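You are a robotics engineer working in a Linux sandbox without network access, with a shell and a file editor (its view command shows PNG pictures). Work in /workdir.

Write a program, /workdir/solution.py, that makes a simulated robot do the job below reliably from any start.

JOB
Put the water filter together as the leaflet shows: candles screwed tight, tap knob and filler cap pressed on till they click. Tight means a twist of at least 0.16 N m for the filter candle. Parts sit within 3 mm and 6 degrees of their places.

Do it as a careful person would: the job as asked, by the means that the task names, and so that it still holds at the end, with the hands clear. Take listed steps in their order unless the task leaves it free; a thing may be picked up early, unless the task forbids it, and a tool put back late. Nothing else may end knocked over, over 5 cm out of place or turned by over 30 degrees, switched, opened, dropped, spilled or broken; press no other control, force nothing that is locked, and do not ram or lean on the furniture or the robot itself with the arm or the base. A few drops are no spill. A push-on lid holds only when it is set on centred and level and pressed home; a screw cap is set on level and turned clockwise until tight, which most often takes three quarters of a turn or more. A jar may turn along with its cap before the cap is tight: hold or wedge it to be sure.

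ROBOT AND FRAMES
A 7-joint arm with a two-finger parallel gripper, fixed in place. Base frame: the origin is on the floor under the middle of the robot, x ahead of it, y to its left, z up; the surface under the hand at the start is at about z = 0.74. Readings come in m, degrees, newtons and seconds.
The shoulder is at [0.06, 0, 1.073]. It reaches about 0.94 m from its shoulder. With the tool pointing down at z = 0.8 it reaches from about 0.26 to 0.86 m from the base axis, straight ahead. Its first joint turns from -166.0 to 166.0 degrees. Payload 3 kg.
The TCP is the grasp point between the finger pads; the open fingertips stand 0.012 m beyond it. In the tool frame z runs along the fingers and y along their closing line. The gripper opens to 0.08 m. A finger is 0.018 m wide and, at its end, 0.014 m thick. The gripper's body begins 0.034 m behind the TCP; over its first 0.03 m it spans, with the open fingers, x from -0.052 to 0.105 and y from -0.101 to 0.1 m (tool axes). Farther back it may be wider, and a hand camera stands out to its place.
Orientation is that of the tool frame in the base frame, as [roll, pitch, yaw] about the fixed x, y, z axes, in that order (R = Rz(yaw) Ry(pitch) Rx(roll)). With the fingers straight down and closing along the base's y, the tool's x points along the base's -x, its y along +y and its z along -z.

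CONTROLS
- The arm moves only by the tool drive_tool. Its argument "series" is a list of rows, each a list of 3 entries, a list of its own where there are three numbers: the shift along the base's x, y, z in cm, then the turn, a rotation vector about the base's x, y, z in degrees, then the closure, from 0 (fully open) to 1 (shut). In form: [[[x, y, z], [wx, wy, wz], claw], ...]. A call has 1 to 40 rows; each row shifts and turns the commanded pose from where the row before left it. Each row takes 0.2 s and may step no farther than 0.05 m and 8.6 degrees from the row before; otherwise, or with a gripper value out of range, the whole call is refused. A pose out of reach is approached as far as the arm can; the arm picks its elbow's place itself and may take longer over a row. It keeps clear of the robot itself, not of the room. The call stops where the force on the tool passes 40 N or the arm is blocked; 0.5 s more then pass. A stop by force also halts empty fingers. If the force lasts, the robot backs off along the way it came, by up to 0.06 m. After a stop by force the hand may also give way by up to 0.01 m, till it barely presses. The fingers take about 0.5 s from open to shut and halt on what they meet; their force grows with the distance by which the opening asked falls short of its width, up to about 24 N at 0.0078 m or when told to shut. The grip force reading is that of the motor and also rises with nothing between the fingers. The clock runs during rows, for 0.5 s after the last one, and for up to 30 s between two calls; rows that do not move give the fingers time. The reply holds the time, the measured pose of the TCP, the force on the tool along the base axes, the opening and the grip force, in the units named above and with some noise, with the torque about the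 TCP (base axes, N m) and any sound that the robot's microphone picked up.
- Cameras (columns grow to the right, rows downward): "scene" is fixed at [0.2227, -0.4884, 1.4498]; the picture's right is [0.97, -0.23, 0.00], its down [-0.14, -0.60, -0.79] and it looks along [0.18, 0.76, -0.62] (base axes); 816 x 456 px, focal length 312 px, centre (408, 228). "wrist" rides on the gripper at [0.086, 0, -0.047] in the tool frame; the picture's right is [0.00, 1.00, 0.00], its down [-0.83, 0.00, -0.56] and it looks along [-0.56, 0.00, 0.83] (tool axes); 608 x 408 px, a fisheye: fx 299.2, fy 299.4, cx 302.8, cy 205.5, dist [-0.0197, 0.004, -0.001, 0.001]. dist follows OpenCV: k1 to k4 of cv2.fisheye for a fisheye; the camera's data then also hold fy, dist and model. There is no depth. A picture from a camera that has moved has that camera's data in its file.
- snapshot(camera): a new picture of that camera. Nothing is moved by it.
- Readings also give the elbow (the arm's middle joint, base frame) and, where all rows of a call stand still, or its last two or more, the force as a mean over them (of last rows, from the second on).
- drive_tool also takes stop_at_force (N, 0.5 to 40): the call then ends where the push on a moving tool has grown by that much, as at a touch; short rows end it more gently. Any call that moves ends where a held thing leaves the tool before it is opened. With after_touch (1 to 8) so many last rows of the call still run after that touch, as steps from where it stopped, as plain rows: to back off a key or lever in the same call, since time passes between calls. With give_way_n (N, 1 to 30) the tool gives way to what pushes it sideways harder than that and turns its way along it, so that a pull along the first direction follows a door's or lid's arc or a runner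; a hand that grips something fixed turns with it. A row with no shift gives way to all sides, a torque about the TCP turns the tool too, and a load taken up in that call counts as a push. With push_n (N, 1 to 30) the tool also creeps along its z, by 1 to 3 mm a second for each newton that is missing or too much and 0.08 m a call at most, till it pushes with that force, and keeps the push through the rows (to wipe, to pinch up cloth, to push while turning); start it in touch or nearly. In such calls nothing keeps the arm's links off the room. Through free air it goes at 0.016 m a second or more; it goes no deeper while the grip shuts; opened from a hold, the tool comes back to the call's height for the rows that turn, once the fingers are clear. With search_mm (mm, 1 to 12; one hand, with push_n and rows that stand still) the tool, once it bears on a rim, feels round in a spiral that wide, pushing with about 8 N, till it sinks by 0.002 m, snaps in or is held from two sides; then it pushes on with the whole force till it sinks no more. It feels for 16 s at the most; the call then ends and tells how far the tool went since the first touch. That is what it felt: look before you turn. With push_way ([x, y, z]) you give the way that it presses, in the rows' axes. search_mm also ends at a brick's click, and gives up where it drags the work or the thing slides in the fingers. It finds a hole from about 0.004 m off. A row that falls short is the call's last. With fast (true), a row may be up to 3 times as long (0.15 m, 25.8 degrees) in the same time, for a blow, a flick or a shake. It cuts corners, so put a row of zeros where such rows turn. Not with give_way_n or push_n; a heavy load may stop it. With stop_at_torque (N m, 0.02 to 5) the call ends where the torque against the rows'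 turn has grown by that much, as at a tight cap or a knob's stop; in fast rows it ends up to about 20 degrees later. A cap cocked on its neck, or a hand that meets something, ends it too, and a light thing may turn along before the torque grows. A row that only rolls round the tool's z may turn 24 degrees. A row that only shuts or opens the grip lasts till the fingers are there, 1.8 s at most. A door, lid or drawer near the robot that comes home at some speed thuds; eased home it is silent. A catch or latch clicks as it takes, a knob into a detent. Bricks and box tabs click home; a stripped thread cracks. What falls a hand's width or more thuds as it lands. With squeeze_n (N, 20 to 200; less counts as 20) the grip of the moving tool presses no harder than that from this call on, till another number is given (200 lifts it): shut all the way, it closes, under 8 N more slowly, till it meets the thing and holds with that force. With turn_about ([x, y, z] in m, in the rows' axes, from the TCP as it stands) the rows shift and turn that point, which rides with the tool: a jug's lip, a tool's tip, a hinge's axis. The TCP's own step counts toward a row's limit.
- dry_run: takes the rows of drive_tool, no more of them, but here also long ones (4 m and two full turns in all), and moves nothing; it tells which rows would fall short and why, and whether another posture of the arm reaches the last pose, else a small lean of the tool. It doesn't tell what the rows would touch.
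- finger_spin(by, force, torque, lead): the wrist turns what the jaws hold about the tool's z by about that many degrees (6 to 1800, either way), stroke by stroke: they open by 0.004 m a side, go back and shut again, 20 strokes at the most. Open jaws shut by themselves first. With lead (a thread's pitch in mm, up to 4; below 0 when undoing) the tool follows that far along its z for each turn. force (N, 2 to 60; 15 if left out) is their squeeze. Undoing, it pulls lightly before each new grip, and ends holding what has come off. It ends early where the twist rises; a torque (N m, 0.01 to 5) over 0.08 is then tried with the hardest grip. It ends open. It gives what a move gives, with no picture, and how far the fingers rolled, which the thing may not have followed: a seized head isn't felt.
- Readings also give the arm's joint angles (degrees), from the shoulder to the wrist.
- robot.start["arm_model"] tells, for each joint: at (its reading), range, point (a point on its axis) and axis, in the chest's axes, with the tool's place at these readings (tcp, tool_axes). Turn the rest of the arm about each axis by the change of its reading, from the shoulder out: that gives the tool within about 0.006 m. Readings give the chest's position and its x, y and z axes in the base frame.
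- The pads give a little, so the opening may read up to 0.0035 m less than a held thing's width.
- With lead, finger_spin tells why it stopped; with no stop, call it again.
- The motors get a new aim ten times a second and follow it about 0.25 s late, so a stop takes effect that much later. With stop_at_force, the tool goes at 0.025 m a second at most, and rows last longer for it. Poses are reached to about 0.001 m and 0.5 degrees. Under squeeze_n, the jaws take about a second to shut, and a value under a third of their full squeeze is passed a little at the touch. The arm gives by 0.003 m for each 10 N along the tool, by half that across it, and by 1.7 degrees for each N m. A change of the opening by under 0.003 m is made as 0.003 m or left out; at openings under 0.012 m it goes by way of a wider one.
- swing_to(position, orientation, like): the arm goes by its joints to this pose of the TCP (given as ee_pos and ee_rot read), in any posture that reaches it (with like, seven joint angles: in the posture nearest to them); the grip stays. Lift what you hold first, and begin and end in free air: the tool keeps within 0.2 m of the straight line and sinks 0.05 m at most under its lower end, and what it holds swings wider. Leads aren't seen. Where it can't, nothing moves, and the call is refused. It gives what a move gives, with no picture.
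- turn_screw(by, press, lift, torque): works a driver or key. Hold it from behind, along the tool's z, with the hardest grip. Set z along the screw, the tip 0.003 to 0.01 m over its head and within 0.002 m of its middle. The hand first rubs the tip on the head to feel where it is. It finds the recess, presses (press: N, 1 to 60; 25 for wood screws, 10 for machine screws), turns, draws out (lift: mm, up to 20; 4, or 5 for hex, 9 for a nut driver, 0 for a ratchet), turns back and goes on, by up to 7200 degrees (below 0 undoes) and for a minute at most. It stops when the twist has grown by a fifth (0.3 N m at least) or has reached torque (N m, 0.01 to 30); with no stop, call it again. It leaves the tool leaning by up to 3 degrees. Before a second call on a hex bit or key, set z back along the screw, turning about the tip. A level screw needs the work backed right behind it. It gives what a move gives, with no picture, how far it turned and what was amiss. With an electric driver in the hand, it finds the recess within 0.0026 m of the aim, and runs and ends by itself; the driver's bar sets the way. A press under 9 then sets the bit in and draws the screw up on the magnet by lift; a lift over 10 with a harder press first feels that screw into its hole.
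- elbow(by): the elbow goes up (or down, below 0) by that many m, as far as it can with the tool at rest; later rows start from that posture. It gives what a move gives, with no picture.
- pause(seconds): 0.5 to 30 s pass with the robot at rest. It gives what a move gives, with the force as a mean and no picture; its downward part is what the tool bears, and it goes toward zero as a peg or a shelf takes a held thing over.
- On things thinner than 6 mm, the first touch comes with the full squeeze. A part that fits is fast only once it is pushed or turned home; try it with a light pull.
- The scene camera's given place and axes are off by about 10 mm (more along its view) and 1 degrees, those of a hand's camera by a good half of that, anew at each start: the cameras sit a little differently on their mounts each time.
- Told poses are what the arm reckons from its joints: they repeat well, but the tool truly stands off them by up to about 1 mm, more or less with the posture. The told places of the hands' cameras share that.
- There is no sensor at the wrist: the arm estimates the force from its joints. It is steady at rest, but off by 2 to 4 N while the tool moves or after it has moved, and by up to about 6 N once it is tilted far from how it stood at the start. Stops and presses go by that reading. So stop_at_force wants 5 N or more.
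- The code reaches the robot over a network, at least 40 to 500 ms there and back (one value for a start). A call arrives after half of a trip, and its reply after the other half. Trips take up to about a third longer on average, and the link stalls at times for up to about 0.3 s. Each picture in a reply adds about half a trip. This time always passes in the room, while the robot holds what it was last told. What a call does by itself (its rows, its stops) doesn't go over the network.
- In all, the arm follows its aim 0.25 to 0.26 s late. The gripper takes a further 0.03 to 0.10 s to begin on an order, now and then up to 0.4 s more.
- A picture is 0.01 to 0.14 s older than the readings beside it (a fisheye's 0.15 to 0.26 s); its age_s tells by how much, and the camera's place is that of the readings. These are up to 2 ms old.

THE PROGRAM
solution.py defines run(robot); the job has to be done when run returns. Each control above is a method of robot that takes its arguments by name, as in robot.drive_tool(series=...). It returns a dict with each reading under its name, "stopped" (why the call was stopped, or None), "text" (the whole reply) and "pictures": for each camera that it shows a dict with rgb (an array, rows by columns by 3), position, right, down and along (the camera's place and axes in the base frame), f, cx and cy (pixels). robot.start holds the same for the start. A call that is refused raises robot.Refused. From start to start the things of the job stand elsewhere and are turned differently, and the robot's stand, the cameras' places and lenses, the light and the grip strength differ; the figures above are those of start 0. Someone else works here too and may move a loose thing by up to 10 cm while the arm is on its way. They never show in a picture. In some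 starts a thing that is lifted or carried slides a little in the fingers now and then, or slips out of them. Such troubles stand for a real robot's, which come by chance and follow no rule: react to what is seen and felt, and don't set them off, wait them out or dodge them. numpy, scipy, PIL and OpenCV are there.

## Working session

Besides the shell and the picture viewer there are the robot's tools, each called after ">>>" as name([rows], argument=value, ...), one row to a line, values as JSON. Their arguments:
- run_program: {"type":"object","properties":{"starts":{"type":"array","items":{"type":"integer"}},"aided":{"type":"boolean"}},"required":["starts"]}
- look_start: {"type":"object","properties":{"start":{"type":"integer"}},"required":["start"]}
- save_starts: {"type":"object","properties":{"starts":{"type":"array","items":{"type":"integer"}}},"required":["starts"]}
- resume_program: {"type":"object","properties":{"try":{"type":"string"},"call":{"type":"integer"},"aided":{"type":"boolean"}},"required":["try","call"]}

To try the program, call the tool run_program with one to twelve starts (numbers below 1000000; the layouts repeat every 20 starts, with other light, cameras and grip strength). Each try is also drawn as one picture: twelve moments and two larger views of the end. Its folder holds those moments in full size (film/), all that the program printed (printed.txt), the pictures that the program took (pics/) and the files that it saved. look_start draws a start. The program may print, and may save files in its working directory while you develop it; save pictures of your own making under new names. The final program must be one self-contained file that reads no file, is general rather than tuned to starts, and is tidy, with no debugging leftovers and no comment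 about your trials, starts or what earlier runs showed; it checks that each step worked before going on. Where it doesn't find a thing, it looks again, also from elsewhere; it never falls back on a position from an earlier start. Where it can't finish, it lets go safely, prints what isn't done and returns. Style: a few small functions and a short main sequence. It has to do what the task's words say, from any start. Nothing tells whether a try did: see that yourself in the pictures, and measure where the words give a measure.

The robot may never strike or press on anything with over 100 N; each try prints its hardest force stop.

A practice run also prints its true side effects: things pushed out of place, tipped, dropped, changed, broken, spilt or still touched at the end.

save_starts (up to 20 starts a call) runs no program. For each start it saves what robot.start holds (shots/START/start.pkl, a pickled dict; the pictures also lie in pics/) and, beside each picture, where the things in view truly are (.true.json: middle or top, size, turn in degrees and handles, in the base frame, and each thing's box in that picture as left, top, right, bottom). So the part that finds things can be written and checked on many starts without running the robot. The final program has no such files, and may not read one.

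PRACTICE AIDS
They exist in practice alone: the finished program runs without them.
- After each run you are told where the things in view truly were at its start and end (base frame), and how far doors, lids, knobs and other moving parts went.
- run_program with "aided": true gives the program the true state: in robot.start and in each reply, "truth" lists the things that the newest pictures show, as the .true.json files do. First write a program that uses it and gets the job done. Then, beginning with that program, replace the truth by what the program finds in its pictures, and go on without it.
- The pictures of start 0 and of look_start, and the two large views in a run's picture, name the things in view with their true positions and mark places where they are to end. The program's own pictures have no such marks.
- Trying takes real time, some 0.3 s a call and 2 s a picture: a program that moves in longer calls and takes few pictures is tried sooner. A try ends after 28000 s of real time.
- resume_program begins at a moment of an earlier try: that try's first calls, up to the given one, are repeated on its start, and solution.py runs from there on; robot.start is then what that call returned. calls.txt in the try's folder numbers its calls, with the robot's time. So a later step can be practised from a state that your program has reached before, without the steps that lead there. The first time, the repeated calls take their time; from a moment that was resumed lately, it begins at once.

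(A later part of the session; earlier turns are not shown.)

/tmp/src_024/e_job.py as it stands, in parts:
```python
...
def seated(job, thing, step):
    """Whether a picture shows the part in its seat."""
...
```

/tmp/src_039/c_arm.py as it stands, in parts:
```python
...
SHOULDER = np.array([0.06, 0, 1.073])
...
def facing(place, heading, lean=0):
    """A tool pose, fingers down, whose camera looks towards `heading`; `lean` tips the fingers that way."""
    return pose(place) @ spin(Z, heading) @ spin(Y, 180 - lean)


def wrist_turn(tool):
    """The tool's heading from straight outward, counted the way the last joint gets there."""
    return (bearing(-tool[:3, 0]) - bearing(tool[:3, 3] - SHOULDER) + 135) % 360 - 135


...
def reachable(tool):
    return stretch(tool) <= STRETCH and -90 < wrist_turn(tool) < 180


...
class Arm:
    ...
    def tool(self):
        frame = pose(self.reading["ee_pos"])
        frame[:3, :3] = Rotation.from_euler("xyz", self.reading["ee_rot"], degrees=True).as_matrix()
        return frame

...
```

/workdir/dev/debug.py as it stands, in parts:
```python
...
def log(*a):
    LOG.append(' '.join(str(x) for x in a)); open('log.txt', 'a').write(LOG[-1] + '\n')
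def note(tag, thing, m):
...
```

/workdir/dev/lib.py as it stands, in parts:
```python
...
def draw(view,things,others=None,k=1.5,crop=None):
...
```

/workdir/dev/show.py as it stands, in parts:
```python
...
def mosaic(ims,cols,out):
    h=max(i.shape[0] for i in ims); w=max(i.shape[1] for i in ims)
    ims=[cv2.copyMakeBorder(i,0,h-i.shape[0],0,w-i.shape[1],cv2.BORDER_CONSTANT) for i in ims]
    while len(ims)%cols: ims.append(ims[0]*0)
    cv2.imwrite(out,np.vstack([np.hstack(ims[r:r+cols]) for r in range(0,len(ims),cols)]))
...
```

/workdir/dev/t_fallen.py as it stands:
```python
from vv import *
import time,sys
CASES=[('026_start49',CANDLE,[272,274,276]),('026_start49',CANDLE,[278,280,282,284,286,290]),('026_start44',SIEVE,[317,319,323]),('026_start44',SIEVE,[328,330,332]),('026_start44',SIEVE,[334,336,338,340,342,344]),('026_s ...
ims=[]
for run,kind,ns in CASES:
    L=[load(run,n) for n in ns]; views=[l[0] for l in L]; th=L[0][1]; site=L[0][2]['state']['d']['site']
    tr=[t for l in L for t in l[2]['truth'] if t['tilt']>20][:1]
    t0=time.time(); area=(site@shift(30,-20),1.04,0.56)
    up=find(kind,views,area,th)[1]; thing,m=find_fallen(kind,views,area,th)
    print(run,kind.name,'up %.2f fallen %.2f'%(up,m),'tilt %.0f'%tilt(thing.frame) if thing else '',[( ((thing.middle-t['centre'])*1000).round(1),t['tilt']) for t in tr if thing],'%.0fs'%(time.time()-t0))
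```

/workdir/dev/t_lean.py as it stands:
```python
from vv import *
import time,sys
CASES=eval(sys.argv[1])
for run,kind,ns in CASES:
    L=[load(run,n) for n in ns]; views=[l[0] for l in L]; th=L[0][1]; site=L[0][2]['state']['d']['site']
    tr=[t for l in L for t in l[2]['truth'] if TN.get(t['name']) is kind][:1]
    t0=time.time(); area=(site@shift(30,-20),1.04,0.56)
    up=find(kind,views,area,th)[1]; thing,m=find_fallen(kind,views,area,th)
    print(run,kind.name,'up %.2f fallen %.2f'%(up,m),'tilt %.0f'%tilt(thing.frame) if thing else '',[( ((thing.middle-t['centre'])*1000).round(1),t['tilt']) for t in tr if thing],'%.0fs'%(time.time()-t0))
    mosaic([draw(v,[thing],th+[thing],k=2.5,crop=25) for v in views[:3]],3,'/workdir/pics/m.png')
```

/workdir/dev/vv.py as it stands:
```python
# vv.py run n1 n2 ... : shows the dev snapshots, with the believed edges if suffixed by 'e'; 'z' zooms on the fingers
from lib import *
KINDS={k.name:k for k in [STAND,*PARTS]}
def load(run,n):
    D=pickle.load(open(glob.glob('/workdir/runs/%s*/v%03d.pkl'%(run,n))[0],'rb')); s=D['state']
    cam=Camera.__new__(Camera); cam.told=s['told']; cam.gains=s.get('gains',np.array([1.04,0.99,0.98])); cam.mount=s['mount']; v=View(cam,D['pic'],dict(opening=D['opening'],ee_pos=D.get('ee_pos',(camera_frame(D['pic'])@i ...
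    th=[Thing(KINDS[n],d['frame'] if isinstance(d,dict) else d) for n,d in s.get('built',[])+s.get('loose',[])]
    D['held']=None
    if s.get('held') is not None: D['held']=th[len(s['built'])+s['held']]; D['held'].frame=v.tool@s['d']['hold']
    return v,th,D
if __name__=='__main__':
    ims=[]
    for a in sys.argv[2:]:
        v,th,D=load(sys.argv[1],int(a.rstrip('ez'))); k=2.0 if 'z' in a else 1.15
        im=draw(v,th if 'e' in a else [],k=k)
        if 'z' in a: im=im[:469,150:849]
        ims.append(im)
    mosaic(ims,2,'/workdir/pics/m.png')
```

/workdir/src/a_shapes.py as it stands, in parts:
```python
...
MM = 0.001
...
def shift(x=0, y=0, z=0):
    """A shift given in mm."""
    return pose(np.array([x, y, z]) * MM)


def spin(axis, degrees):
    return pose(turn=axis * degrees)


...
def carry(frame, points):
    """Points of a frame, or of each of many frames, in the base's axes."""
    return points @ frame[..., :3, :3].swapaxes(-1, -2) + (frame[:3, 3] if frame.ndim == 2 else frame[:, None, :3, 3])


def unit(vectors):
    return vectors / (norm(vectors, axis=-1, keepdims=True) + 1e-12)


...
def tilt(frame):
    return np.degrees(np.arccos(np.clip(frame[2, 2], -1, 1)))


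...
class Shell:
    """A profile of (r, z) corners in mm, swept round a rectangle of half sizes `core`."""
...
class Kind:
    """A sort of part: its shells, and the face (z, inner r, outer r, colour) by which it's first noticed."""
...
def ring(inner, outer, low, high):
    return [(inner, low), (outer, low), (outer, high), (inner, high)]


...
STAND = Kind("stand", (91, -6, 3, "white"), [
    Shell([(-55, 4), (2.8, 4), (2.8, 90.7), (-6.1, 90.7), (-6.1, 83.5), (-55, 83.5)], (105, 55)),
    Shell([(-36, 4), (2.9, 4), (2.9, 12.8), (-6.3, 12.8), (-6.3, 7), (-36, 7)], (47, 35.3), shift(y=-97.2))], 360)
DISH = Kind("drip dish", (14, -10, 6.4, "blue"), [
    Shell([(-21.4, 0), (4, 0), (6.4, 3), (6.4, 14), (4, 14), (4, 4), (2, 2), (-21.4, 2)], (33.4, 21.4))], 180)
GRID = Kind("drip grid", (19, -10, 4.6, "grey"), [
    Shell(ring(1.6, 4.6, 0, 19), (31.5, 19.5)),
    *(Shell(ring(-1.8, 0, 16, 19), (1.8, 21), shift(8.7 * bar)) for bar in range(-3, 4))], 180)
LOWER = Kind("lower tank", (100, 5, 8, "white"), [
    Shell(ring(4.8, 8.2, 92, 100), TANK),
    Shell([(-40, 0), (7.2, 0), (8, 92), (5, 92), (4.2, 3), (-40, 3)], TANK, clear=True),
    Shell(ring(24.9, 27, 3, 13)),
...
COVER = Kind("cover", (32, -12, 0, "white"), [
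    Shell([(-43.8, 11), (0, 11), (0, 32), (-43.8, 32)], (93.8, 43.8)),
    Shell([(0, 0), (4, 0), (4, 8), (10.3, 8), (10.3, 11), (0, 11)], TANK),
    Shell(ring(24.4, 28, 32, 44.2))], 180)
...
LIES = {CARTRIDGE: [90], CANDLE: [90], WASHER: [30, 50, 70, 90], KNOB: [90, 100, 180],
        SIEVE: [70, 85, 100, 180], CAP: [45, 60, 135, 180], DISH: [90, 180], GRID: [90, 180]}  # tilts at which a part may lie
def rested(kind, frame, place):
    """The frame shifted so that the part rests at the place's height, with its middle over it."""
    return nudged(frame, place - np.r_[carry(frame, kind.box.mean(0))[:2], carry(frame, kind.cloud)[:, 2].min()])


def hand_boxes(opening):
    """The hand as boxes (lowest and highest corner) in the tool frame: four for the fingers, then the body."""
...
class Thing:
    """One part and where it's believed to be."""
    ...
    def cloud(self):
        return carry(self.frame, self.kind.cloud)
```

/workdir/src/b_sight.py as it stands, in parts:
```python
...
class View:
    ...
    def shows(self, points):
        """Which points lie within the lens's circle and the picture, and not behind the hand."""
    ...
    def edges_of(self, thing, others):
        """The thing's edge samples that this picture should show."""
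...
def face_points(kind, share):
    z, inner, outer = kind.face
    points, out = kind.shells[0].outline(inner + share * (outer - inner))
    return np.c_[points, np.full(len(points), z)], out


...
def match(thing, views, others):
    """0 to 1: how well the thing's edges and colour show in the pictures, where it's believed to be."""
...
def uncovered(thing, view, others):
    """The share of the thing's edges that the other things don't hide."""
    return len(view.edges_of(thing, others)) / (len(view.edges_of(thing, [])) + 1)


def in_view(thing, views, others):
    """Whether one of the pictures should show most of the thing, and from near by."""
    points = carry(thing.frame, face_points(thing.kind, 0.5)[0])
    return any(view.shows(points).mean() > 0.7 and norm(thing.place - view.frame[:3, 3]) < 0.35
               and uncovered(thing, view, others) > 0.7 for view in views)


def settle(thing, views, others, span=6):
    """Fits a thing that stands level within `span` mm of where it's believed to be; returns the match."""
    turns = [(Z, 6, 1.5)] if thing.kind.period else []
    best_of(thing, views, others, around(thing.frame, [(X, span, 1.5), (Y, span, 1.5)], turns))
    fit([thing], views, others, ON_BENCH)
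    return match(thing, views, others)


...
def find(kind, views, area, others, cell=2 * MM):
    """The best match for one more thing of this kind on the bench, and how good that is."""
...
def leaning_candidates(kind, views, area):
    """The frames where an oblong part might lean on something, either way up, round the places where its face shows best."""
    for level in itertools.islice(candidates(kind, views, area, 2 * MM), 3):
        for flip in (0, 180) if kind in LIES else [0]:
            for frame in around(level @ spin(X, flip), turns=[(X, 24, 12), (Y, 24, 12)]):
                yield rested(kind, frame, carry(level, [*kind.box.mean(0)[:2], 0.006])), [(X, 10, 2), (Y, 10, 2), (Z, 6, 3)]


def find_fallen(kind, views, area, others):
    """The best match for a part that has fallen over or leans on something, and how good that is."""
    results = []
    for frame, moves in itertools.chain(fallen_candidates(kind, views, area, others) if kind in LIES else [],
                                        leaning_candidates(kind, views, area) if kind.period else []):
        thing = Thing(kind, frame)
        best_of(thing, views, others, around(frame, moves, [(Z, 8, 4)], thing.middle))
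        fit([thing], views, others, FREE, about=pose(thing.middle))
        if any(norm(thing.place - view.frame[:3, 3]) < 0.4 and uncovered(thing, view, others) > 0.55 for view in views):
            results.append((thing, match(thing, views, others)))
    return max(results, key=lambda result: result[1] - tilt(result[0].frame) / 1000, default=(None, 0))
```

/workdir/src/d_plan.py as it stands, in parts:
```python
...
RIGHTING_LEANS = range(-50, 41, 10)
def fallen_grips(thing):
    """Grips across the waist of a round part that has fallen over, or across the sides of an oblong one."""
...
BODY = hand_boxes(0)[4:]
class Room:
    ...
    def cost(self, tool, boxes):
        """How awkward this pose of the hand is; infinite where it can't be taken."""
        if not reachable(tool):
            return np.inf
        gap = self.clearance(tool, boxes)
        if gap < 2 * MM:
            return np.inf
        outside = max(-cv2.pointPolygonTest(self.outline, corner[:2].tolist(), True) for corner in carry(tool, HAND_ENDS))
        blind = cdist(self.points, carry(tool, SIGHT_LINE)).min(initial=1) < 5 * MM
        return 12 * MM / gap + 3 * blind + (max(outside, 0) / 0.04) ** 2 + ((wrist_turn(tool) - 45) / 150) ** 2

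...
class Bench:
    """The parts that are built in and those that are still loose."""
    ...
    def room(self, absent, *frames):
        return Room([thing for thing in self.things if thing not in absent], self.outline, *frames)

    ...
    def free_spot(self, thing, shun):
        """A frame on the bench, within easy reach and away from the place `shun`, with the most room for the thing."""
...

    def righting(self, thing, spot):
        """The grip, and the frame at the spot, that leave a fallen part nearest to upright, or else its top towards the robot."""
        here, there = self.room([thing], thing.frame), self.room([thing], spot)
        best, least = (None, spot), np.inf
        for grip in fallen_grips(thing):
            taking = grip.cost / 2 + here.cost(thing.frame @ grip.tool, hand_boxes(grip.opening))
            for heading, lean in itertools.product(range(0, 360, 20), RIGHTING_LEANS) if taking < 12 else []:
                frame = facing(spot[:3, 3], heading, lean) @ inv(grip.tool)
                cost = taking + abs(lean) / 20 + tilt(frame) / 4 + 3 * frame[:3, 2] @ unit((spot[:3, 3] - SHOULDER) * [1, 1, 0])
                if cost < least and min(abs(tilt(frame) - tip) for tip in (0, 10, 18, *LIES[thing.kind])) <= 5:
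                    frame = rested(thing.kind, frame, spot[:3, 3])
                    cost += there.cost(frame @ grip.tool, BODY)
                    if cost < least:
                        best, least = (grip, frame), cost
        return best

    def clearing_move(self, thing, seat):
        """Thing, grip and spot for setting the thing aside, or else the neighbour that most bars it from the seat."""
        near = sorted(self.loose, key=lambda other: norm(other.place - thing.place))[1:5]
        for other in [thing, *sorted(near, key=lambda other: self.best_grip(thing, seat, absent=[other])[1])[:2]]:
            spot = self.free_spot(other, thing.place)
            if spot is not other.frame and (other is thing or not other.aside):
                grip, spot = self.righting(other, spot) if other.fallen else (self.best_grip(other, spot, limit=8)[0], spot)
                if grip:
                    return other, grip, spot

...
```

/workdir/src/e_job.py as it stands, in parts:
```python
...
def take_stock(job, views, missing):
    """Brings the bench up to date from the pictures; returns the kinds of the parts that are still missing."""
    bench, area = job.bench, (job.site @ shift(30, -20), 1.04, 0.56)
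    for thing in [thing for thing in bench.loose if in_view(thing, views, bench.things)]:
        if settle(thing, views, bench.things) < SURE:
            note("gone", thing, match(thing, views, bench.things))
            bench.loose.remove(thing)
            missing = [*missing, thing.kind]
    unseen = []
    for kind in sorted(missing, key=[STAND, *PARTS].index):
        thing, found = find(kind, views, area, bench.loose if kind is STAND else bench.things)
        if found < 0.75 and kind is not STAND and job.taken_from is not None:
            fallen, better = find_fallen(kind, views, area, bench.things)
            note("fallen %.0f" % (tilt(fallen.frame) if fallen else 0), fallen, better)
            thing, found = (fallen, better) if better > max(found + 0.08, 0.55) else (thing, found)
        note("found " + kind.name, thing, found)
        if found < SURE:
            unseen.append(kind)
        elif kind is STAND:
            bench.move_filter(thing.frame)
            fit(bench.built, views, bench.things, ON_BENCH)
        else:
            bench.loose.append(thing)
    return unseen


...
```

```bash
cd /workdir; python3 - <<'EOF'
p='src/a_shapes.py'; s=open(p).read()
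old=s[s.index('GRID = Kind('):s.index('LOWER = Kind(')]
s=s.replace(old,'''GRID = Kind("drip grid", (19, -10, 4.6, "grey"), [
    Shell([(-19.5, 0), (4.6, 0), (4.6, 19), (1.6, 19), (1.6, 18.9), (-19.5, 18.9)], (31.5, 19.5))], 180)
BARS = Kind("drip grid's bars", (19, -10, 4.6, "grey"), [
    Shell(ring(1.6, 4.6, 0, 19), (31.5, 19.5)),
    *(Shell(ring(-1.8, 0, 16, 19), (1.8, 21), shift(8.7 * bar)) for bar in range(-3, 4))], 180)
''')
open(p,'w').write(s)

p='src/b_sight.py'; s=open(p).read()
s=s.replace("tilt(result[0].frame) / 1000","tilt(result[0].frame) / 1500")
s=s.replace("for flip in (0, 180) if kind in LIES else [0]:","for flip in (0, 180) if kind is DISH else [0]:")
s+='''

def find_again(kind, views, area, others):
    """The best match for a part that has been lost and may lie any way, and how good that is."""
    thing, found = find(kind, views, area, others)
    if found < 0.75:
        fallen, better = find_fallen(kind, views, area, others)
        thing, found = (fallen, better) if better > max(found + 0.08, 0.55) else (thing, found)
    if thing and kind is GRID:  # its outline is the same either way up
        thing.frame = max(thing.frame, thing.frame @ shift(z=19) @ spin(X, 180),
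                          key=lambda frame: match(Thing(BARS, frame), views, others))
    return thing, found
'''
open(p,'w').write(s)

p='src/e_job.py'; s=open(p).read()
old=s[s.index("        thing, found = find(kind, views, area, bench.loose if kind is STAND"):s.index('        note("found " + kind.name')]
s=s.replace(old,'''        finder = find if kind is STAND or job.taken_from is None else find_again
        thing, found = finder(kind, views, area, bench.loose if kind is STAND else bench.things)
''')
open(p,'w').write(s)

p='src/d_plan.py'; s=open(p).read()
s=s.replace('''        if not reachable(tool):
            return np.inf
        gap = self.clearance''','''        if not reachable(tool) or tool[2, 3] + (boxes * tool[2, :3]).min(1).sum(1).min() < self.floor - 2 * MM:
            return np.inf
        gap = self.clearance''')
old=s[s.index("    def righting(self"):s.index("    def clearing_move(self")]
new='''    def righting(self, thing, spot):
        """The grip, and the frame at the spot, that leave a fallen part nearest to upright, or else handy for the next turn."""
        here, there = self.room([thing], thing.frame), self.room([thing], spot)
        outward = unit((spot[:3, 3] - SHOULDER) * [1, 1, 0])
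        aslant = carry(spin(Z, 40), outward) * bool(thing.kind.period)
        best, least = (None, spot), np.inf
        for grip in fallen_grips(thing):
            taking = grip.cost / 2 + here.cost(thing.frame @ grip.tool, hand_boxes(grip.opening))
            for heading, lean in itertools.product(range(0, 360, 20), RIGHTING_LEANS) if taking < 12 else []:
                frame = facing(spot[:3, 3], heading, lean) @ inv(grip.tool)
                cost = taking + abs(lean) / 20 + tilt(frame) / 4 + 3 * (frame[:3, 2] @ outward + abs(frame[:3, 0] @ aslant))
                if cost < least and min(abs(tilt(frame) - tip) for tip in (0, 10, 18, *LIES[thing.kind])) <= 5:
                    frame = rested(thing.kind, frame, spot[:3, 3])
                    cost += there.cost(frame @ grip.tool, BODY)
                    if cost < least:
                        best, least = (grip, frame), cost
        return best

'''
open(p,'w').write(s.replace(old,new))
EOF
cd dev; cat t_right.py; sed -i 's/up=find(kind,views,area,th)\[1\]; thing,m=find_fallen(kind,views,area,th)/up=find(kind,views,area,th)[1]; thing,m=find_again(kind,views,area,th); bars=[round(match(Thing(BARS,f),views,th),2) for f in (thing.frame,thing.frame@shift(z=19)@spin(X,180))] if kind is GRID else ""; print(bars,end=" ")/' t_lean.py; python3 t_lean.py "[('039_start78',DISH,[37,39,43]),('039_start75',DISH,[38,40,42]),('040_start82',GRID,[74,76,78]),('040_start86',GRID,[82,84,86]),('040_start87',GRID,[74,76,80]),('040_start83',GRID,[77,79,81]),('040_start89',GRID,[80,82,84]),('041_start90',GRID,[205,207,209]),('041_start88',GRID,[81,83,87]),('041_start82',GRID,[100,102,104])]"
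```

```text
from vv import *
import time,sys
CASES=[('026_start49',CANDLE,[272,274,276]),('026_start44',SIEVE,[317,319,323]),('026_start45',WASHER,[197,199,201])]
for run,kind,ns in CASES:
    L=[load(run,n) for n in ns]; views=[l[0] for l in L]; th=L[0][1]; st=L[0][2]['state']; site=st['d']['site']
    t0=time.time(); area=(site@shift(30,-20),1.04,0.56)
    thing,m=find_fallen(kind,views,area,th); nb=len(st['built'])
    B=Bench(th[:nb],th[nb:]+[thing]); vars(B).update(st['B'])
    for k in range(3):
        if not thing.fallen: break
        spot=B.free_spot(thing,thing.place); grip,fr=B.righting(thing,spot)
        if not grip: print(run,'no grip'); break
        a,b=thing.frame@grip.tool,fr@grip.tool
        print(run,'m%.2f'%m,'tilt %.0f -> %.0f'%(tilt(thing.frame),tilt(fr)),'lean',grip.lean,'wt %.0f'%wrist_turn(a),'str %.3f'%stretch(a),'| rel tilt %.0f'%(180-tilt(b)),'wt %.0f'%wrist_turn(b),(carry(inv(site),fr[:3,3])/MM).round(),'%.0fs'%(time.time()-t0))
        thing.frame=fr
 039_start78 drip dish up 0.39 fallen 0.72 tilt 179 [(array([-0.2,  0.7,  2.8]), 180)] 30s
 039_start75 drip dish up 0.45 fallen 0.73 tilt 18 [(array([-0.1, -0.4, -0.8]), 18)] 28s
[np.float64(0.86), np.float64(0.61)] 040_start82 drip grid up 0.97 fallen 0.97 tilt 180 [(array([-0.6,  0.1, -0.3]), 180)] 3s
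[np.float64(0.84), np.float64(0.61)] 040_start86 drip grid up 0.27 fallen 0.93 tilt 90 [(array([-0. , -0.1, -0.9]), 90)] 11s
[np.float64(0.88), np.float64(0.43)] 040_start87 drip grid up 0.23 fallen 0.91 tilt 140 [(array([311.1, -19.1,   6.2]), 28)] 15s
[np.float64(0.84), np.float64(0.59)] 040_start83 drip grid up 0.84 fallen 0.84 tilt 0 [(array([0.7, 0. , 0.6]), 0)] 3s
[np.float64(0.84), np.float64(0.6)] 040_start89 drip grid up 0.97 fallen 0.97 tilt 180 [(array([-0.1,  0.3, -0.7]), 180)] 3s
[np.float64(0.77), np.float64(0.65)] 041_start90 drip grid up 0.96 fallen 0.96 tilt 180 [(array([ 0.6, -0.1,  1.4]), 180)] 4s
[np.float64(0.81), np.float64(0.61)] 041_start88 drip grid up 0.82 fallen 0.82 tilt 0 [(array([ 0.5, -0.3, -0. ]), 0)] 3s
[np.float64(0.69), np.float64(0.56)] 041_start82 drip grid up 0.47 fallen 0.84 tilt 90 [(array([ 0.3,  0.2, -0.1]), 90)] 16s
```

```bash
cd /workdir; python3 - <<'EOF'
p='src/b_sight.py'; s=open(p).read()
old=s[s.index('def in_view('):s.index('def settle(')]
s=s.replace(old,'''def in_view(thing, views, others, share=0.7, near=0.35):
    """Whether one of the pictures should show that share of the thing, and from near by."""
    points = carry(thing.frame, face_points(thing.kind, 0.5)[0])
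    return any(view.shows(points).mean() > share and norm(thing.place - view.frame[:3, 3]) < near
               and uncovered(thing, view, others) > share for view in views)


''')
s=s.replace("if any(norm(thing.place - view.frame[:3, 3]) < 0.4 and uncovered(thing, view, others) > 0.55 for view in views):","if in_view(thing, views, others, 0.55, 0.4):")
open(p,'w').write(s)
EOF
cd dev; python3 t_lean.py "[('040_start87',GRID,[74,76,80])]"; python3 t_fallen.py | cut -c1-70
cat > t_right2.py <<'EOF'
from vv import *
import time,sys
rng=np.random.default_rng(int(sys.argv[1]))
for run,n in (('041_start90',77),('041_start89',76),('041_start82',79)):
  for kind in (GRID,GRID,GRID,DISH,DISH):
    v,th,D=load(run,n); st=D['state']; site=st['d']['site']; nb=len(st['built'])
    th=[t for t in th if t.kind is not kind]; nb-=kind is DISH
    lie=[spin(X,180),spin(X,90),spin(X,28)][rng.integers(3) if kind is GRID else 0]
    while 1:
        p=np.array([rng.uniform(-70,70),rng.uniform(-220,-165),0]); thing=Thing(kind,rested(kind,site@spin(Z,rng.uniform(-30,30))@lie,carry(site,p*MM)))
        if min(cdist(thing.cloud()[::3],t.cloud()[::3]).min() for t in th)>0.002: break
    t0=time.time(); B=Bench(th[:nb],th[nb:]+[thing]); vars(B).update(st['B']); out=[]
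    for k in range(5):
        if not thing.fallen: break
        spot=B.free_spot(thing,thing.place); grip,fr=B.righting(thing,spot)
        if not grip: out.append('NO GRIP'); break
        a,b=thing.frame@grip.tool,fr@grip.tool
        out.append('%.0f>%.0f w%.0f l%d wt%.0f/%.0f at %s'%(tilt(thing.frame),tilt(fr),grip.width*1e3,grip.lean,wrist_turn(a),wrist_turn(b),(carry(inv(site),fr[:3,3])/MM).round()[:2]))
        thing.frame=fr
    print(run[-2:],kind.name[5:],p.round()[:2],' | '.join(out))
EOF
python3 t_right2.py 1
```

```text
[np.float64(0.88), np.float64(0.43)] 040_start87 drip grid up 0.23 fallen 0.91 tilt 140 [(array([311.1, -19.1,   6.2]), 28)] 27s
026_start49 filter candle up 0.18 fallen 0.25 tilt 90 [(array([-31.8, 
026_start49 filter candle up 0.27 fallen 0.86 tilt 91 [(array([-0.6, -
026_start44 filler sieve up 0.45 fallen 0.34 tilt 2 [(array([-28.8,  1
026_start44 filler sieve up 0.31 fallen 0.85 tilt 180 [(array([-0.2, -
026_start44 filler sieve up 0.34 fallen 0.86 tilt 179 [(array([ 0.2, -
026_start45 sealing washer up 0.39 fallen 0.82 tilt 51 [(array([ 1.1, 
026_start45 sealing washer up 0.47 fallen 0.77 tilt 51 [(array([ 1. , 
90 grid [  63. -212.] 90>10 w72 l30 wt25/179 at [ -60. -227.]
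90 grid [ -26. -197.] 90>20 w72 l30 wt8/34 at [  73. -222.]
90 grid [   7. -218.] 180>90 w48 l-50 wt-82/160 at [ 351. -143.] | 90>10 w48 l-50 wt159/125 at [ -14. -224.]
90 dish [   5. -202.] 180>90 w56 l-50 wt-80/160 at [ 350. -144.] | 90>10 w56 l-50 wt159/125 at [ -14. -224.]
90 dish [ -28. -195.] 180>180 w56 l0 wt56/-61 at [ 345. -149.] | 180>90 w56 l-50 wt-60/164 at [ -15. -218.] | 90>10 w56 l40 wt-16/-60 at [ 346. -149.]
89 grid [ -14. -209.] 90>10 w72 l-50 wt159/70 at [ 136. -136.]
89 grid [ -31. -193.] 180>180 w72 l0 wt21/44 at [  75. -225.] | 180>90 w48 l-50 wt133/91 at [ -36. -208.] | 90>20 w48 l-40 wt89/144 at [  77. -192.] | 20>0 w72 l0 wt54/30 at [ -45. -210.]
89 grid [  65. -180.] 28>0 w48 l0 wt95/110 at [ -45. -210.]
89 dish [ -31. -211.] 180>180 w56 l0 wt110/-11 at [ 135. -135.] | 180>180 w56 l0 wt-11/132 at [ -30. -210.] | 180>90 w56 l-50 wt131/110 at [ 142. -134.] | 90>90 w56 l-30 wt-70/12 at [ -33. -203.] | 90>10 w56 l40 wt12/-70 at [ 136. -135.]
89 dish [   2. -214.] 180>90 w56 l-50 wt92/110 at [ 142. -134.] | 90>90 w56 l-30 wt-70/12 at [ -33. -203.] | 90>10 w56 l40 wt12/-70 at [ 136. -135.]
82 grid [  16. -170.] 90>10 w72 l-50 wt145/38 at [ -74. -227.]
82 grid [   4. -195.] 28>0 w48 l0 wt55/135 at [-106. -211.]
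82 grid [  49. -187.] 90>20 w72 l30 wt-18/37 at [ -78. -224.]
82 dish [  48. -192.] 180>90 w56 l-50 wt86/96 at [ -99. -208.] | 90>0 w56 l40 wt-86/131 at [  59. -226.]
82 dish [  35. -212.] 180>90 w56 l-50 wt103/96 at [ -99. -208.] | 90>0 w56 l40 wt-86/131 at [  59. -226.]
```

```bash
cd /workdir/dev; python3 t_lean.py "[('040_start87',GRID,[74,76,80])]" 2>&1 | tail -1; python3 - <<'EOF'
from vv import *
L=[load('040_start87',n) for n in (74,76,80)]
mosaic([draw(l[0],l[1],k=1.1) for l in L],3,'/workdir/pics/m2.png')
for t in L[0][2]['truth']:
    if 'cover' in t['name']: print(t['centre'])
print([t.place for t in L[0][1] if t.kind is COVER])
EOF
```

```text
[np.float64(0.88), np.float64(0.43)] 040_start87 drip grid up 0.23 fallen 0.91 tilt 140 [(array([311.1, -19.1,   6.2]), 28)] 27s
[0.71, 0.431, 0.762]
[array([0.71014309, 0.43054398, 0.73895984])]
```

View /workdir/pics/m.png

```text
read_image /workdir/pics/m.png failed: ret.returncode=1, ret.stderr=b'convert: the picture is 4560x1020 pixels; each side may be at most 4096\n'
```

```bash
cd /workdir/dev; cat > /tmp/x.py <<'EOF'
from vv import *
L=[load('040_start87',n) for n in (74,76,80)]; views=[l[0] for l in L]; th=L[0][1]; site=L[0][2]['state']['d']['site']
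t,m=find_fallen(GRID,views,(site@shift(30,-20),1.04,0.56),th)
for v in views: print(len(v.edges_of(t,th)),len(v.edges_of(t,[])),v.shows(carry(t.frame,face_points(GRID,.5)[0])).mean(),norm(t.place-v.frame[:3,3]),match(t,[v],th))
mosaic([draw(v,[t],th+[t],k=1.0) for v in views],2,'/workdir/pics/m.png')
EOF
cp /tmp/x.py x_tmp.py; python3 x_tmp.py
```

```text
240 270 1.0 0.47485753633644107 0.7593000099265292
36 60 0.5833333333333334 0.38922810390875134 0.8567687305699317
0 0 0.0 0.3015561612459936 0.0
```

View /workdir/pics/m.png

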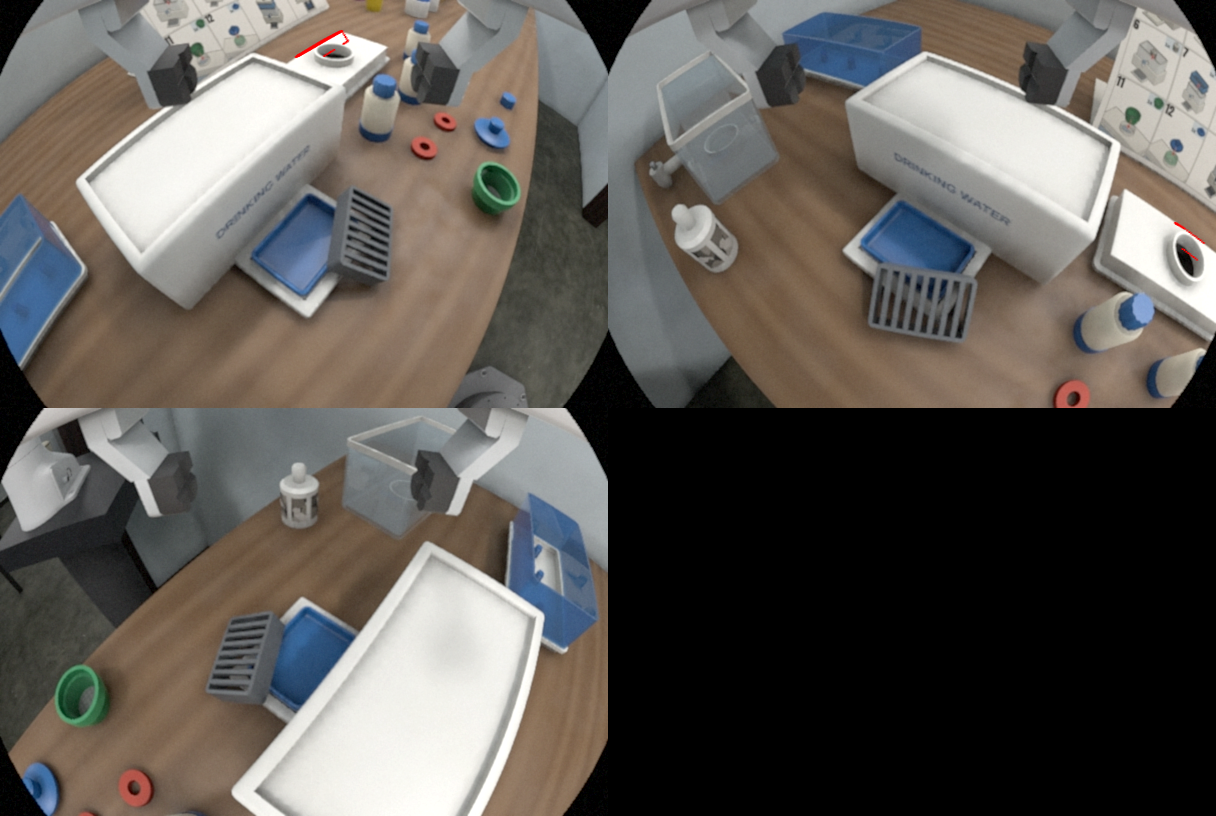

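```bash
cd /workdir; python3 - <<'EOF'
p='src/b_sight.py'; s=open(p).read()
old=s[s.index('def in_view('):s.index('def settle(')]
s=s.replace(old,'''def in_view(thing, views, others, near=0.35):
    """Whether one of the pictures should show most of the thing, and from near by."""
    points = carry(thing.frame, face_points(thing.kind, 0.5)[0])
    return any(view.shows(points).mean() > 0.7 and norm(thing.place - view.frame[:3, 3]) < near
               and uncovered(thing, view, others) > 0.7 for view in views)


''')
s=s.replace("in_view(thing, views, others, 0.55, 0.4)","in_view(thing, views, others, near=0.4)")
open(p,'w').write(s)
EOF
cd dev; python3 t_lean.py "[('040_start87',GRID,[74,76,80]),('041_start89',GRID,[76,78,80]),('040_start86',GRID,[82,84,86])]"; python3 t_fallen.py | cut -c1-70; cd ..;  ./build.sh dev "DROP=[1]\nLAST=2"
```

```text
[np.float64(0.75), np.float64(0.61)] 040_start87 drip grid up 0.23 fallen 0.76 tilt 29 [(array([ 0. , -0.1, -0.7]), 28)] 27s
[np.float64(0.76), np.float64(0.59)] 041_start89 drip grid up 0.35 fallen 0.78 tilt 29 [(array([-0.6,  0.4, -0.9]), 28)] 35s
[np.float64(0.84), np.float64(0.61)] 040_start86 drip grid up 0.27 fallen 0.93 tilt 90 [(array([-0. , -0.1, -0.9]), 90)] 22s
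026_start49 filter candle up 0.18 fallen 0.25 tilt 90 [(array([-31.8, 
026_start49 filter candle up 0.27 fallen 0.86 tilt 91 [(array([-0.6, -
026_start44 filler sieve up 0.45 fallen 0.34 tilt 2 [(array([-28.8,  1
026_start44 filler sieve up 0.31 fallen 0.85 tilt 180 [(array([-0.2, -
026_start44 filler sieve up 0.34 fallen 0.86 tilt 179 [(array([ 0.2, -
026_start45 sealing washer up 0.39 fallen 0.82 tilt 51 [(array([ 1.1, 
026_start45 sealing washer up 0.47 fallen 0.77 tilt 51 [(array([ 1. , 
```

>>> run_program(starts=[87,89,90,91,92,93], aided=true)

```text
start 87: the program ran to its end; ended at 201 s after 78 calls; force stops 0; side effects: none; picture: runs/042_start87/film.png
truly, at the start (base frame, m): drip dish middle [0.348, 0.464, 0.747], turned -57.0 degrees; drip grid middle [0.444, 0.388, 0.749], turned -37.0 degrees; clear lower tank middle [0.188, 0.668, 0.79], turned -53.0 degrees; mineral cartridge middle [0.252, 0.525, 0.778], turned -61.0 degrees; blue upper tank middle [0.39, 0.817, 0.778], turned -39.0 degrees; red sealing washer middle [0.55, 0.354, 0.744], turned -21.0 degrees; red sealing washer middle [0.595, 0.301, 0.744], turned -45.0 degrees; red sealing washer middle [0.678, 0.267, 0.744], turned -48.0 degrees; filter cover middle [0.71, 0.431, 0.762], turned -42.0 degrees; green filler sieve middle [0.474, 0.298, 0.755], turned -48.0 degrees; blue tap knob middle [0.646, 0.144, 0.749], turned -12.0 degrees; filter candle middle [0.586, 0.404, 0.777], turned -32.0 degrees; filter candle middle [0.655, 0.329, 0.777], turned -29.0 degrees; filter candle middle [0.766, 0.275, 0.777], turned -46.0 degrees; blue filler cap middle [0.57, 0.235, 0.754], turned -49.0 degrees
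truly, at the end (base frame, m): drip dish middle [0.447, 0.504, 0.754], turned -45.0 degrees; drip grid middle [0.447, 0.505, 0.76], turned -45.0 degrees; clear lower tank middle [0.188, 0.668, 0.79], turned -53.0 degrees; mineral cartridge middle [0.252, 0.525, 0.778], turned -61.0 degrees; blue upper tank middle [0.39, 0.817, 0.778], turned -39.0 degrees; red sealing washer middle [0.55, 0.354, 0.744], turned -21.0 degrees; red sealing washer middle [0.595, 0.301, 0.744], turned -45.0 degrees; red sealing washer middle [0.678, 0.267, 0.744], turned -48.0 degrees; filter cover middle [0.71, 0.431, 0.762], turned -42.0 degrees; green filler sieve middle [0.474, 0.298, 0.755], turned -48.0 degrees; blue tap knob middle [0.646, 0.144, 0.749], turned -12.0 degrees; filter candle middle [0.586, 0.404, 0.777], turned -32.0 degrees; filter candle middle [0.655, 0.329, 0.777], turned -29.0 degrees; filter candle middle [0.766, 0.275, 0.777], turned -46.0 degrees; blue filler cap middle [0.57, 0.235, 0.754], turned -49.0 degrees
DONE

start 89: the program ran to its end; ended at 220 s after 83 calls; force stops 0; side effects: none; picture: runs/042_start89/film.png
truly, at the start (base frame, m): drip dish middle [0.575, 0.098, 0.747], turned -81.0 degrees; drip grid middle [0.56, -0.023, 0.749], turned -101.0 degrees; clear lower tank middle [0.656, 0.359, 0.79], turned -89.0 degrees; mineral cartridge middle [0.625, 0.193, 0.778], turned -70.0 degrees; blue upper tank middle [0.852, 0.279, 0.778], turned -84.0 degrees; red sealing washer middle [0.712, -0.129, 0.744], turned -104.0 degrees; red sealing washer middle [0.654, -0.184, 0.744], turned -93.0 degrees; red sealing washer middle [0.651, -0.264, 0.744], turned -87.0 degrees; filter cover middle [0.842, -0.272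, 0.762], turned -87.0 degrees; green filler sieve middle [0.545, -0.138, 0.755], turned -98.0 degrees; blue tap knob middle [0.602, -0.352, 0.749], turned -98.0 degrees; filter candle middle [0.775, -0.126, 0.777], turned -94.0 degrees; filter candle middle [0.737, -0.229, 0.777], turned -98.0 degrees; filter candle middle [0.674, -0.339, 0.777], turned -77.0 degrees; blue filler cap middle [0.566, -0.247, 0.754], turned -86.0 degrees; filter stand middle [0.73, 0.04, 0.785], turned -90.0 degrees
truly, at the end (base frame, m): drip dish middle [0.673, 0.039, 0.754], turned -90.0 degrees; drip grid middle [0.674, 0.039, 0.76], turned -90.0 degrees; clear lower tank middle [0.656, 0.359, 0.79], turned -89.0 degrees; mineral cartridge middle [0.625, 0.193, 0.778], turned -70.0 degrees; blue upper tank middle [0.852, 0.279, 0.778], turned -84.0 degrees; red sealing washer middle [0.712, -0.129, 0.744], turned -104.0 degrees; red sealing washer middle [0.654, -0.184, 0.744], turned -93.0 degrees; red sealing washer middle [0.651, -0.264, 0.744], turned -87.0 degrees; filter cover middle [0.842, -0.272, 0.762], turned -87.0 degrees; green filler sieve middle [0.545, -0.138, 0.755], turned -98.0 degrees; blue tap knob middle [0.602, -0.352, 0.749], turned -98.0 degrees; filter candle middle [0.775, -0.126, 0.777], turned -94.0 degrees; filter candle middle [0.737, -0.229, 0.777], turned -98.0 degrees; filter candle middle [0.674, -0.339, 0.777], turned -77.0 degrees; blue filler cap middle [0.566, -0.247, 0.754], turned -86.0 degrees; filter stand middle [0.73, 0.04, 0.785], turned -90.0 degrees
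DONE

start 90: the program ran to its end; ended at 212 s after 81 calls; force stops 0; side effects: none; picture: runs/042_start90/film.png
truly, at the start (base frame, m): drip dish middle [0.33, 0.451, 0.747], turned -50.0 degrees; drip grid middle [0.42, 0.358, 0.749], turned -61.0 degrees; clear lower tank middle [0.178, 0.674, 0.79], turned -39.0 degrees; mineral cartridge middle [0.258, 0.535, 0.778], turned -21.0 degrees; blue upper tank middle [0.407, 0.808, 0.778], turned -66.0 degrees; red sealing washer middle [0.583, 0.373, 0.744], turned -42.0 degrees; red sealing washer middle [0.619, 0.298, 0.744], turned -48.0 degrees; red sealing washer middle [0.709, 0.27, 0.744], turned -73.0 degrees; filter cover middle [0.761, 0.474, 0.762], turned -46.0 degrees; green filler sieve middle [0.499, 0.304, 0.755], turned -40.0 degrees; blue tap knob middle [0.682, 0.155, 0.749], turned -71.0 degrees; filter candle middle [0.602, 0.436, 0.777], turned -35.0 degrees; filter candle middle [0.665, 0.342, 0.777], turned -42.0 degrees; filter candle middle [0.761, 0.32, 0.777], turned -36.0 degrees; blue filler cap middle [0.545, 0.227, 0.754], turned -49.0 degrees
truly, at the end (base frame, m): drip dish middle [0.447, 0.504, 0.754], turned -45.0 degrees; drip grid middle [0.447, 0.504, 0.76], turned -45.0 degrees; clear lower tank middle [0.178, 0.674, 0.79], turned -39.0 degrees; mineral cartridge middle [0.258, 0.535, 0.778], turned -21.0 degrees; blue upper tank middle [0.407, 0.808, 0.778], turned -66.0 degrees; red sealing washer middle [0.583, 0.373, 0.744], turned -42.0 degrees; red sealing washer middle [0.619, 0.298, 0.744], turned -48.0 degrees; red sealing washer middle [0.709, 0.27, 0.744], turned -73.0 degrees; filter cover middle [0.761, 0.474, 0.762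], turned -46.0 degrees; green filler sieve middle [0.499, 0.304, 0.755], turned -40.0 degrees; blue tap knob middle [0.682, 0.155, 0.749], turned -71.0 degrees; filter candle middle [0.602, 0.436, 0.777], turned -35.0 degrees; filter candle middle [0.665, 0.342, 0.777], turned -42.0 degrees; filter candle middle [0.761, 0.32, 0.777], turned -36.0 degrees; blue filler cap middle [0.545, 0.227, 0.754], turned -49.0 degrees
DONE

start 91: the program ran to its end; ended at 214 s after 81 calls; force stops 0; side effects: none; picture: runs/042_start91/film.png
truly, at the start (base frame, m): drip dish middle [0.337, 0.47, 0.747], turned -40.0 degrees; drip grid middle [0.43, 0.405, 0.749], turned -46.0 degrees; clear lower tank middle [0.183, 0.679, 0.79], turned -40.0 degrees; mineral cartridge middle [0.275, 0.548, 0.778], turned -33.0 degrees; blue upper tank middle [0.419, 0.823, 0.778], turned -21.0 degrees; red sealing washer middle [0.532, 0.343, 0.744], turned -32.0 degrees; red sealing washer middle [0.58, 0.319, 0.744], turned -46.0 degrees; red sealing washer middle [0.739, 0.266, 0.744], turned -36.0 degrees; filter cover middle [0.782, 0.397, 0.762], turned -37.0 degrees; green filler sieve middle [0.465, 0.32, 0.755], turned -48.0 degrees; blue tap knob middle [0.661, 0.196, 0.749], turned -72.0 degrees; filter candle middle [0.593, 0.384, 0.777], turned -54.0 degrees; filter candle middle [0.67, 0.507, 0.777], turned -18.0 degrees; filter candle middle [0.687, 0.306, 0.777], turned -77.0 degrees; blue filler cap middle [0.545, 0.243, 0.754], turned -75.0 degrees
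truly, at the end (base frame, m): drip dish middle [0.447, 0.505, 0.754], turned -45.0 degrees; drip grid middle [0.447, 0.505, 0.76], turned -45.0 degrees; clear lower tank middle [0.183, 0.679, 0.79], turned -40.0 degrees; mineral cartridge middle [0.275, 0.548, 0.778], turned -33.0 degrees; blue upper tank middle [0.419, 0.823, 0.778], turned -21.0 degrees; red sealing washer middle [0.532, 0.343, 0.744], turned -32.0 degrees; red sealing washer middle [0.58, 0.319, 0.744], turned -46.0 degrees; red sealing washer middle [0.739, 0.266, 0.744], turned -36.0 degrees; filter cover middle [0.782, 0.397, 0.762], turned -37.0 degrees; green filler sieve middle [0.465, 0.32, 0.755], turned -48.0 degrees; blue tap knob middle [0.661, 0.196, 0.749], turned -72.0 degrees; filter candle middle [0.593, 0.384, 0.777], turned -54.0 degrees; filter candle middle [0.67, 0.507, 0.777], turned -18.0 degrees; filter candle middle [0.687, 0.306, 0.777], turned -77.0 degrees; blue filler cap middle [0.545, 0.243, 0.754], turned -75.0 degrees
DONE

start 92: the program ran to its end; ended at 191 s after 79 calls; force stops 0; side effects: none; picture: runs/042_start92/film.png
truly, at the start (base frame, m): drip dish middle [0.335, 0.482, 0.747], turned -38.0 degrees; drip grid middle [0.407, 0.381, 0.749], turned -23.0 degrees; clear lower tank middle [0.231, 0.689, 0.79], turned -42.0 degrees; mineral cartridge middle [0.247, 0.52, 0.778], turned -34.0 degrees; blue upper tank middle [0.398, 0.83, 0.778], turned -17.0 degrees; red sealing washer middle [0.562, 0.369, 0.744], turned -47.0 degrees; red sealing washer middle [0.713, 0.312, 0.744], turned -23.0 degrees; red sealing washer middle [0.594, 0.298, 0.744], turned -74.0 degrees; filter cover middle [0.727, 0.461, 0.762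], turned -48.0 degrees; green filler sieve middle [0.483, 0.297, 0.755], turned -37.0 degrees; blue tap knob middle [0.683, 0.174, 0.749], turned -70.0 degrees; filter candle middle [0.588, 0.432, 0.777], turned -34.0 degrees; filter candle middle [0.635, 0.349, 0.777], turned -76.0 degrees; filter candle middle [0.735, 0.245, 0.777], turned -66.0 degrees; blue filler cap middle [0.54, 0.238, 0.754], turned -43.0 degrees; filter stand middle [0.488, 0.545, 0.785], turned -45.0 degrees
truly, at the end (base frame, m): drip dish middle [0.447, 0.504, 0.754], turned -45.0 degrees; drip grid middle [0.447, 0.504, 0.76], turned -45.0 degrees; clear lower tank middle [0.231, 0.689, 0.79], turned -42.0 degrees; mineral cartridge middle [0.247, 0.52, 0.778], turned -34.0 degrees; blue upper tank middle [0.398, 0.83, 0.778], turned -17.0 degrees; red sealing washer middle [0.562, 0.369, 0.744], turned -47.0 degrees; red sealing washer middle [0.713, 0.312, 0.744], turned -23.0 degrees; red sealing washer middle [0.594, 0.298, 0.744], turned -74.0 degrees; filter cover middle [0.727, 0.461, 0.762], turned -48.0 degrees; green filler sieve middle [0.483, 0.297, 0.755], turned -37.0 degrees; blue tap knob middle [0.683, 0.174, 0.749], turned -70.0 degrees; filter candle middle [0.588, 0.432, 0.777], turned -34.0 degrees; filter candle middle [0.635, 0.349, 0.777], turned -76.0 degrees; filter candle middle [0.735, 0.245, 0.777], turned -66.0 degrees; blue filler cap middle [0.54, 0.238, 0.754], turned -43.0 degrees; filter stand middle [0.488, 0.545, 0.785], turned -45.0 degrees
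DONE

start 93: the program ran to its end; ended at 343 s after 137 calls; force stops 0; side effects: none; picture: runs/042_start93/film.png
truly, at the start (base frame, m): drip dish middle [0.328, 0.476, 0.747], turned -38.0 degrees; drip grid middle [0.393, 0.407, 0.749], turned -43.0 degrees; clear lower tank middle [0.2, 0.694, 0.79], turned -58.0 degrees; mineral cartridge middle [0.26, 0.531, 0.778], turned -40.0 degrees; blue upper tank middle [0.431, 0.808, 0.778], turned -48.0 degrees; red sealing washer middle [0.547, 0.356, 0.744], turned -38.0 degrees; red sealing washer middle [0.679, 0.298, 0.744], turned -31.0 degrees; red sealing washer middle [0.634, 0.238, 0.744], turned -52.0 degrees; filter cover middle [0.72, 0.429, 0.762], turned -41.0 degrees; green filler sieve middle [0.485, 0.303, 0.755], turned -73.0 degrees; blue tap knob middle [0.698, 0.221, 0.749], turned -20.0 degrees; filter candle middle [0.572, 0.411, 0.777], turned -37.0 degrees; filter candle middle [0.628, 0.355, 0.777], turned -29.0 degrees; filter candle middle [0.752, 0.258, 0.777], turned -39.0 degrees; blue filler cap middle [0.543, 0.227, 0.754], turned -53.0 degrees
truly, at the end (base frame, m): drip dish middle [0.446, 0.504, 0.754], turned -45.0 degrees; drip grid middle [0.446, 0.504, 0.76], turned 135.0 degrees; clear lower tank middle [0.2, 0.694, 0.79], turned -58.0 degrees; mineral cartridge middle [0.58, 0.297, 0.778], turned -81.0 degrees; blue upper tank middle [0.431, 0.808, 0.778], turned -48.0 degrees; red sealing washer middle [0.547, 0.356, 0.744], turned -38.0 degrees; red sealing washer middle [0.679, 0.298, 0.744], turned -31.0 degrees; red sealing washer middle [0.634, 0.238, 0.744], turned -52.0 degrees; filter cover middle [0.72, 0.429, 0.762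], turned -41.0 degrees; green filler sieve middle [0.485, 0.303, 0.755], turned -73.0 degrees; blue tap knob middle [0.698, 0.221, 0.749], turned -20.0 degrees; filter candle middle [0.572, 0.411, 0.777], turned -37.0 degrees; filter candle middle [0.628, 0.355, 0.777], turned -29.0 degrees; filter candle middle [0.752, 0.258, 0.777], turned -39.0 degrees; blue filler cap middle [0.543, 0.227, 0.754], turned -53.0 degrees
DONE
```

```bash
cd /workdir; cat > gl.sh <<'EOF'
#!/bin/bash
# gl.sh run k : compact story of step k
for f in /workdir/runs/$1*; do echo "-- $(basename $f)"; awk -v K=$2 '/^#[0-9]+/{n=$1} /=== checkpoint/{k=$3} /MISHAP|TEST DROP|\. found |FAILED|\. load|\. seated/{if(k==K)print n, $0}' $f/log.txt | sed -E "s/ H \[[^]]*\]//; s/ +/ /g; s/\[ /[/g; s/ \]/]/g; s/ up \[[^]]*\]//; s/ \. found [a-z]+ [a-z]+/ f/; s/ \. MISHAP ([a-z]+).*/ MISHAP/; s/\. load.* m([0-9.]*) S.*(tilt.*)/L\1 \2/; s/\. seated.* m([-0-9.]*) S.*(tilt.*)/S\1 \2/; s/m0\./m/; s/\.[0-9]([] ])/\1/g; s/TEST DROP.* ([a-z]+) \[.*/DROP/; s/#[0-9]+ #/#/; s/tilt /t/" | tr '\n' '|'; echo; done
EOF
chmod +x gl.sh; ./gl.sh 042 1
```

```text
-- 042_start87
#43 L0.81 t0|#45 DROP|#46 MISHAP|#48 S-0.01 t17|#52 S0.02 t17|#58 f grid m78 S [33 -159. 6] yaw -2 err [-0 -0 -1] t17|#65 L0.72 t17|#67 L0.72 t1|#71 L0.75 t0|#75 S0.82 t0|
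-- 042_start89
#48 L0.81 t0|#50 DROP|#51 MISHAP|#53 S-0.00 t0|#55 S0.05 t0|#63 f grid m83 S [38 -165. 0.] yaw -7 err [-0 -0 -0] t0|#71 L0.81 t0|#73 L0.77 t1|#76 L0.79 t0|#80 S0.82 t0|
-- 042_start90
#44 L0.74 t0|#46 DROP|#47 MISHAP|#49 S-0.01 t17|#51 S0.01 t17|#59 f grid m77 S [40 -154 6] yaw 1 err [0 0 0] t17|#67 L0.64 t17|#69 L0.64 t1|#72 L0.67 t1|#76 S0.76 t0|
-- 042_start91
#46 L0.71 t0|#48 DROP|#49 MISHAP|#51 S0.01 t0|#53 S0.04 t0|#59 f grid m83 S [47 -170 0.] yaw -8 err [-0 1 -0] t0|#67 L0.82 t0|#69 L0.78 t0|#74 L0.76 t0|#78 S0.83 t0|
-- 042_start92
#46 L0.83 t0|#48 DROP|#49 MISHAP|#51 S-0.05 t0|#53 S0.05 t0|#59 f grid m85 S [36 -165 -0.] yaw 15 err [-0. 0 0.] t0|#67 L0.79 t0|#69 L0.80 t0|#72 L0.80 t0|#76 S0.80 t0|
-- 042_start93
#63 L0.84 t0|#65 DROP|#66 MISHAP|#68 S-0.02 t180|#70 S0.05 t180|#76 f grid m97 S [1 -204 19.] yaw -0 err [-0 0 0] t180|#83 L0.71 t180|#87 L0.70 t90|#97 f grid m87 S [-115 -200 36] yaw 39 err [-0 -0 0] t90|#104 L0.91 t90|#108 L0.88 t10|#117 f grid m85 S [11 -227 0.] yaw 44 err [-0 0 0] t0|#125 L0.77 t0|#127 L0.77 t1|#130 L0.81 t0|#134 S0.81 t0|
```

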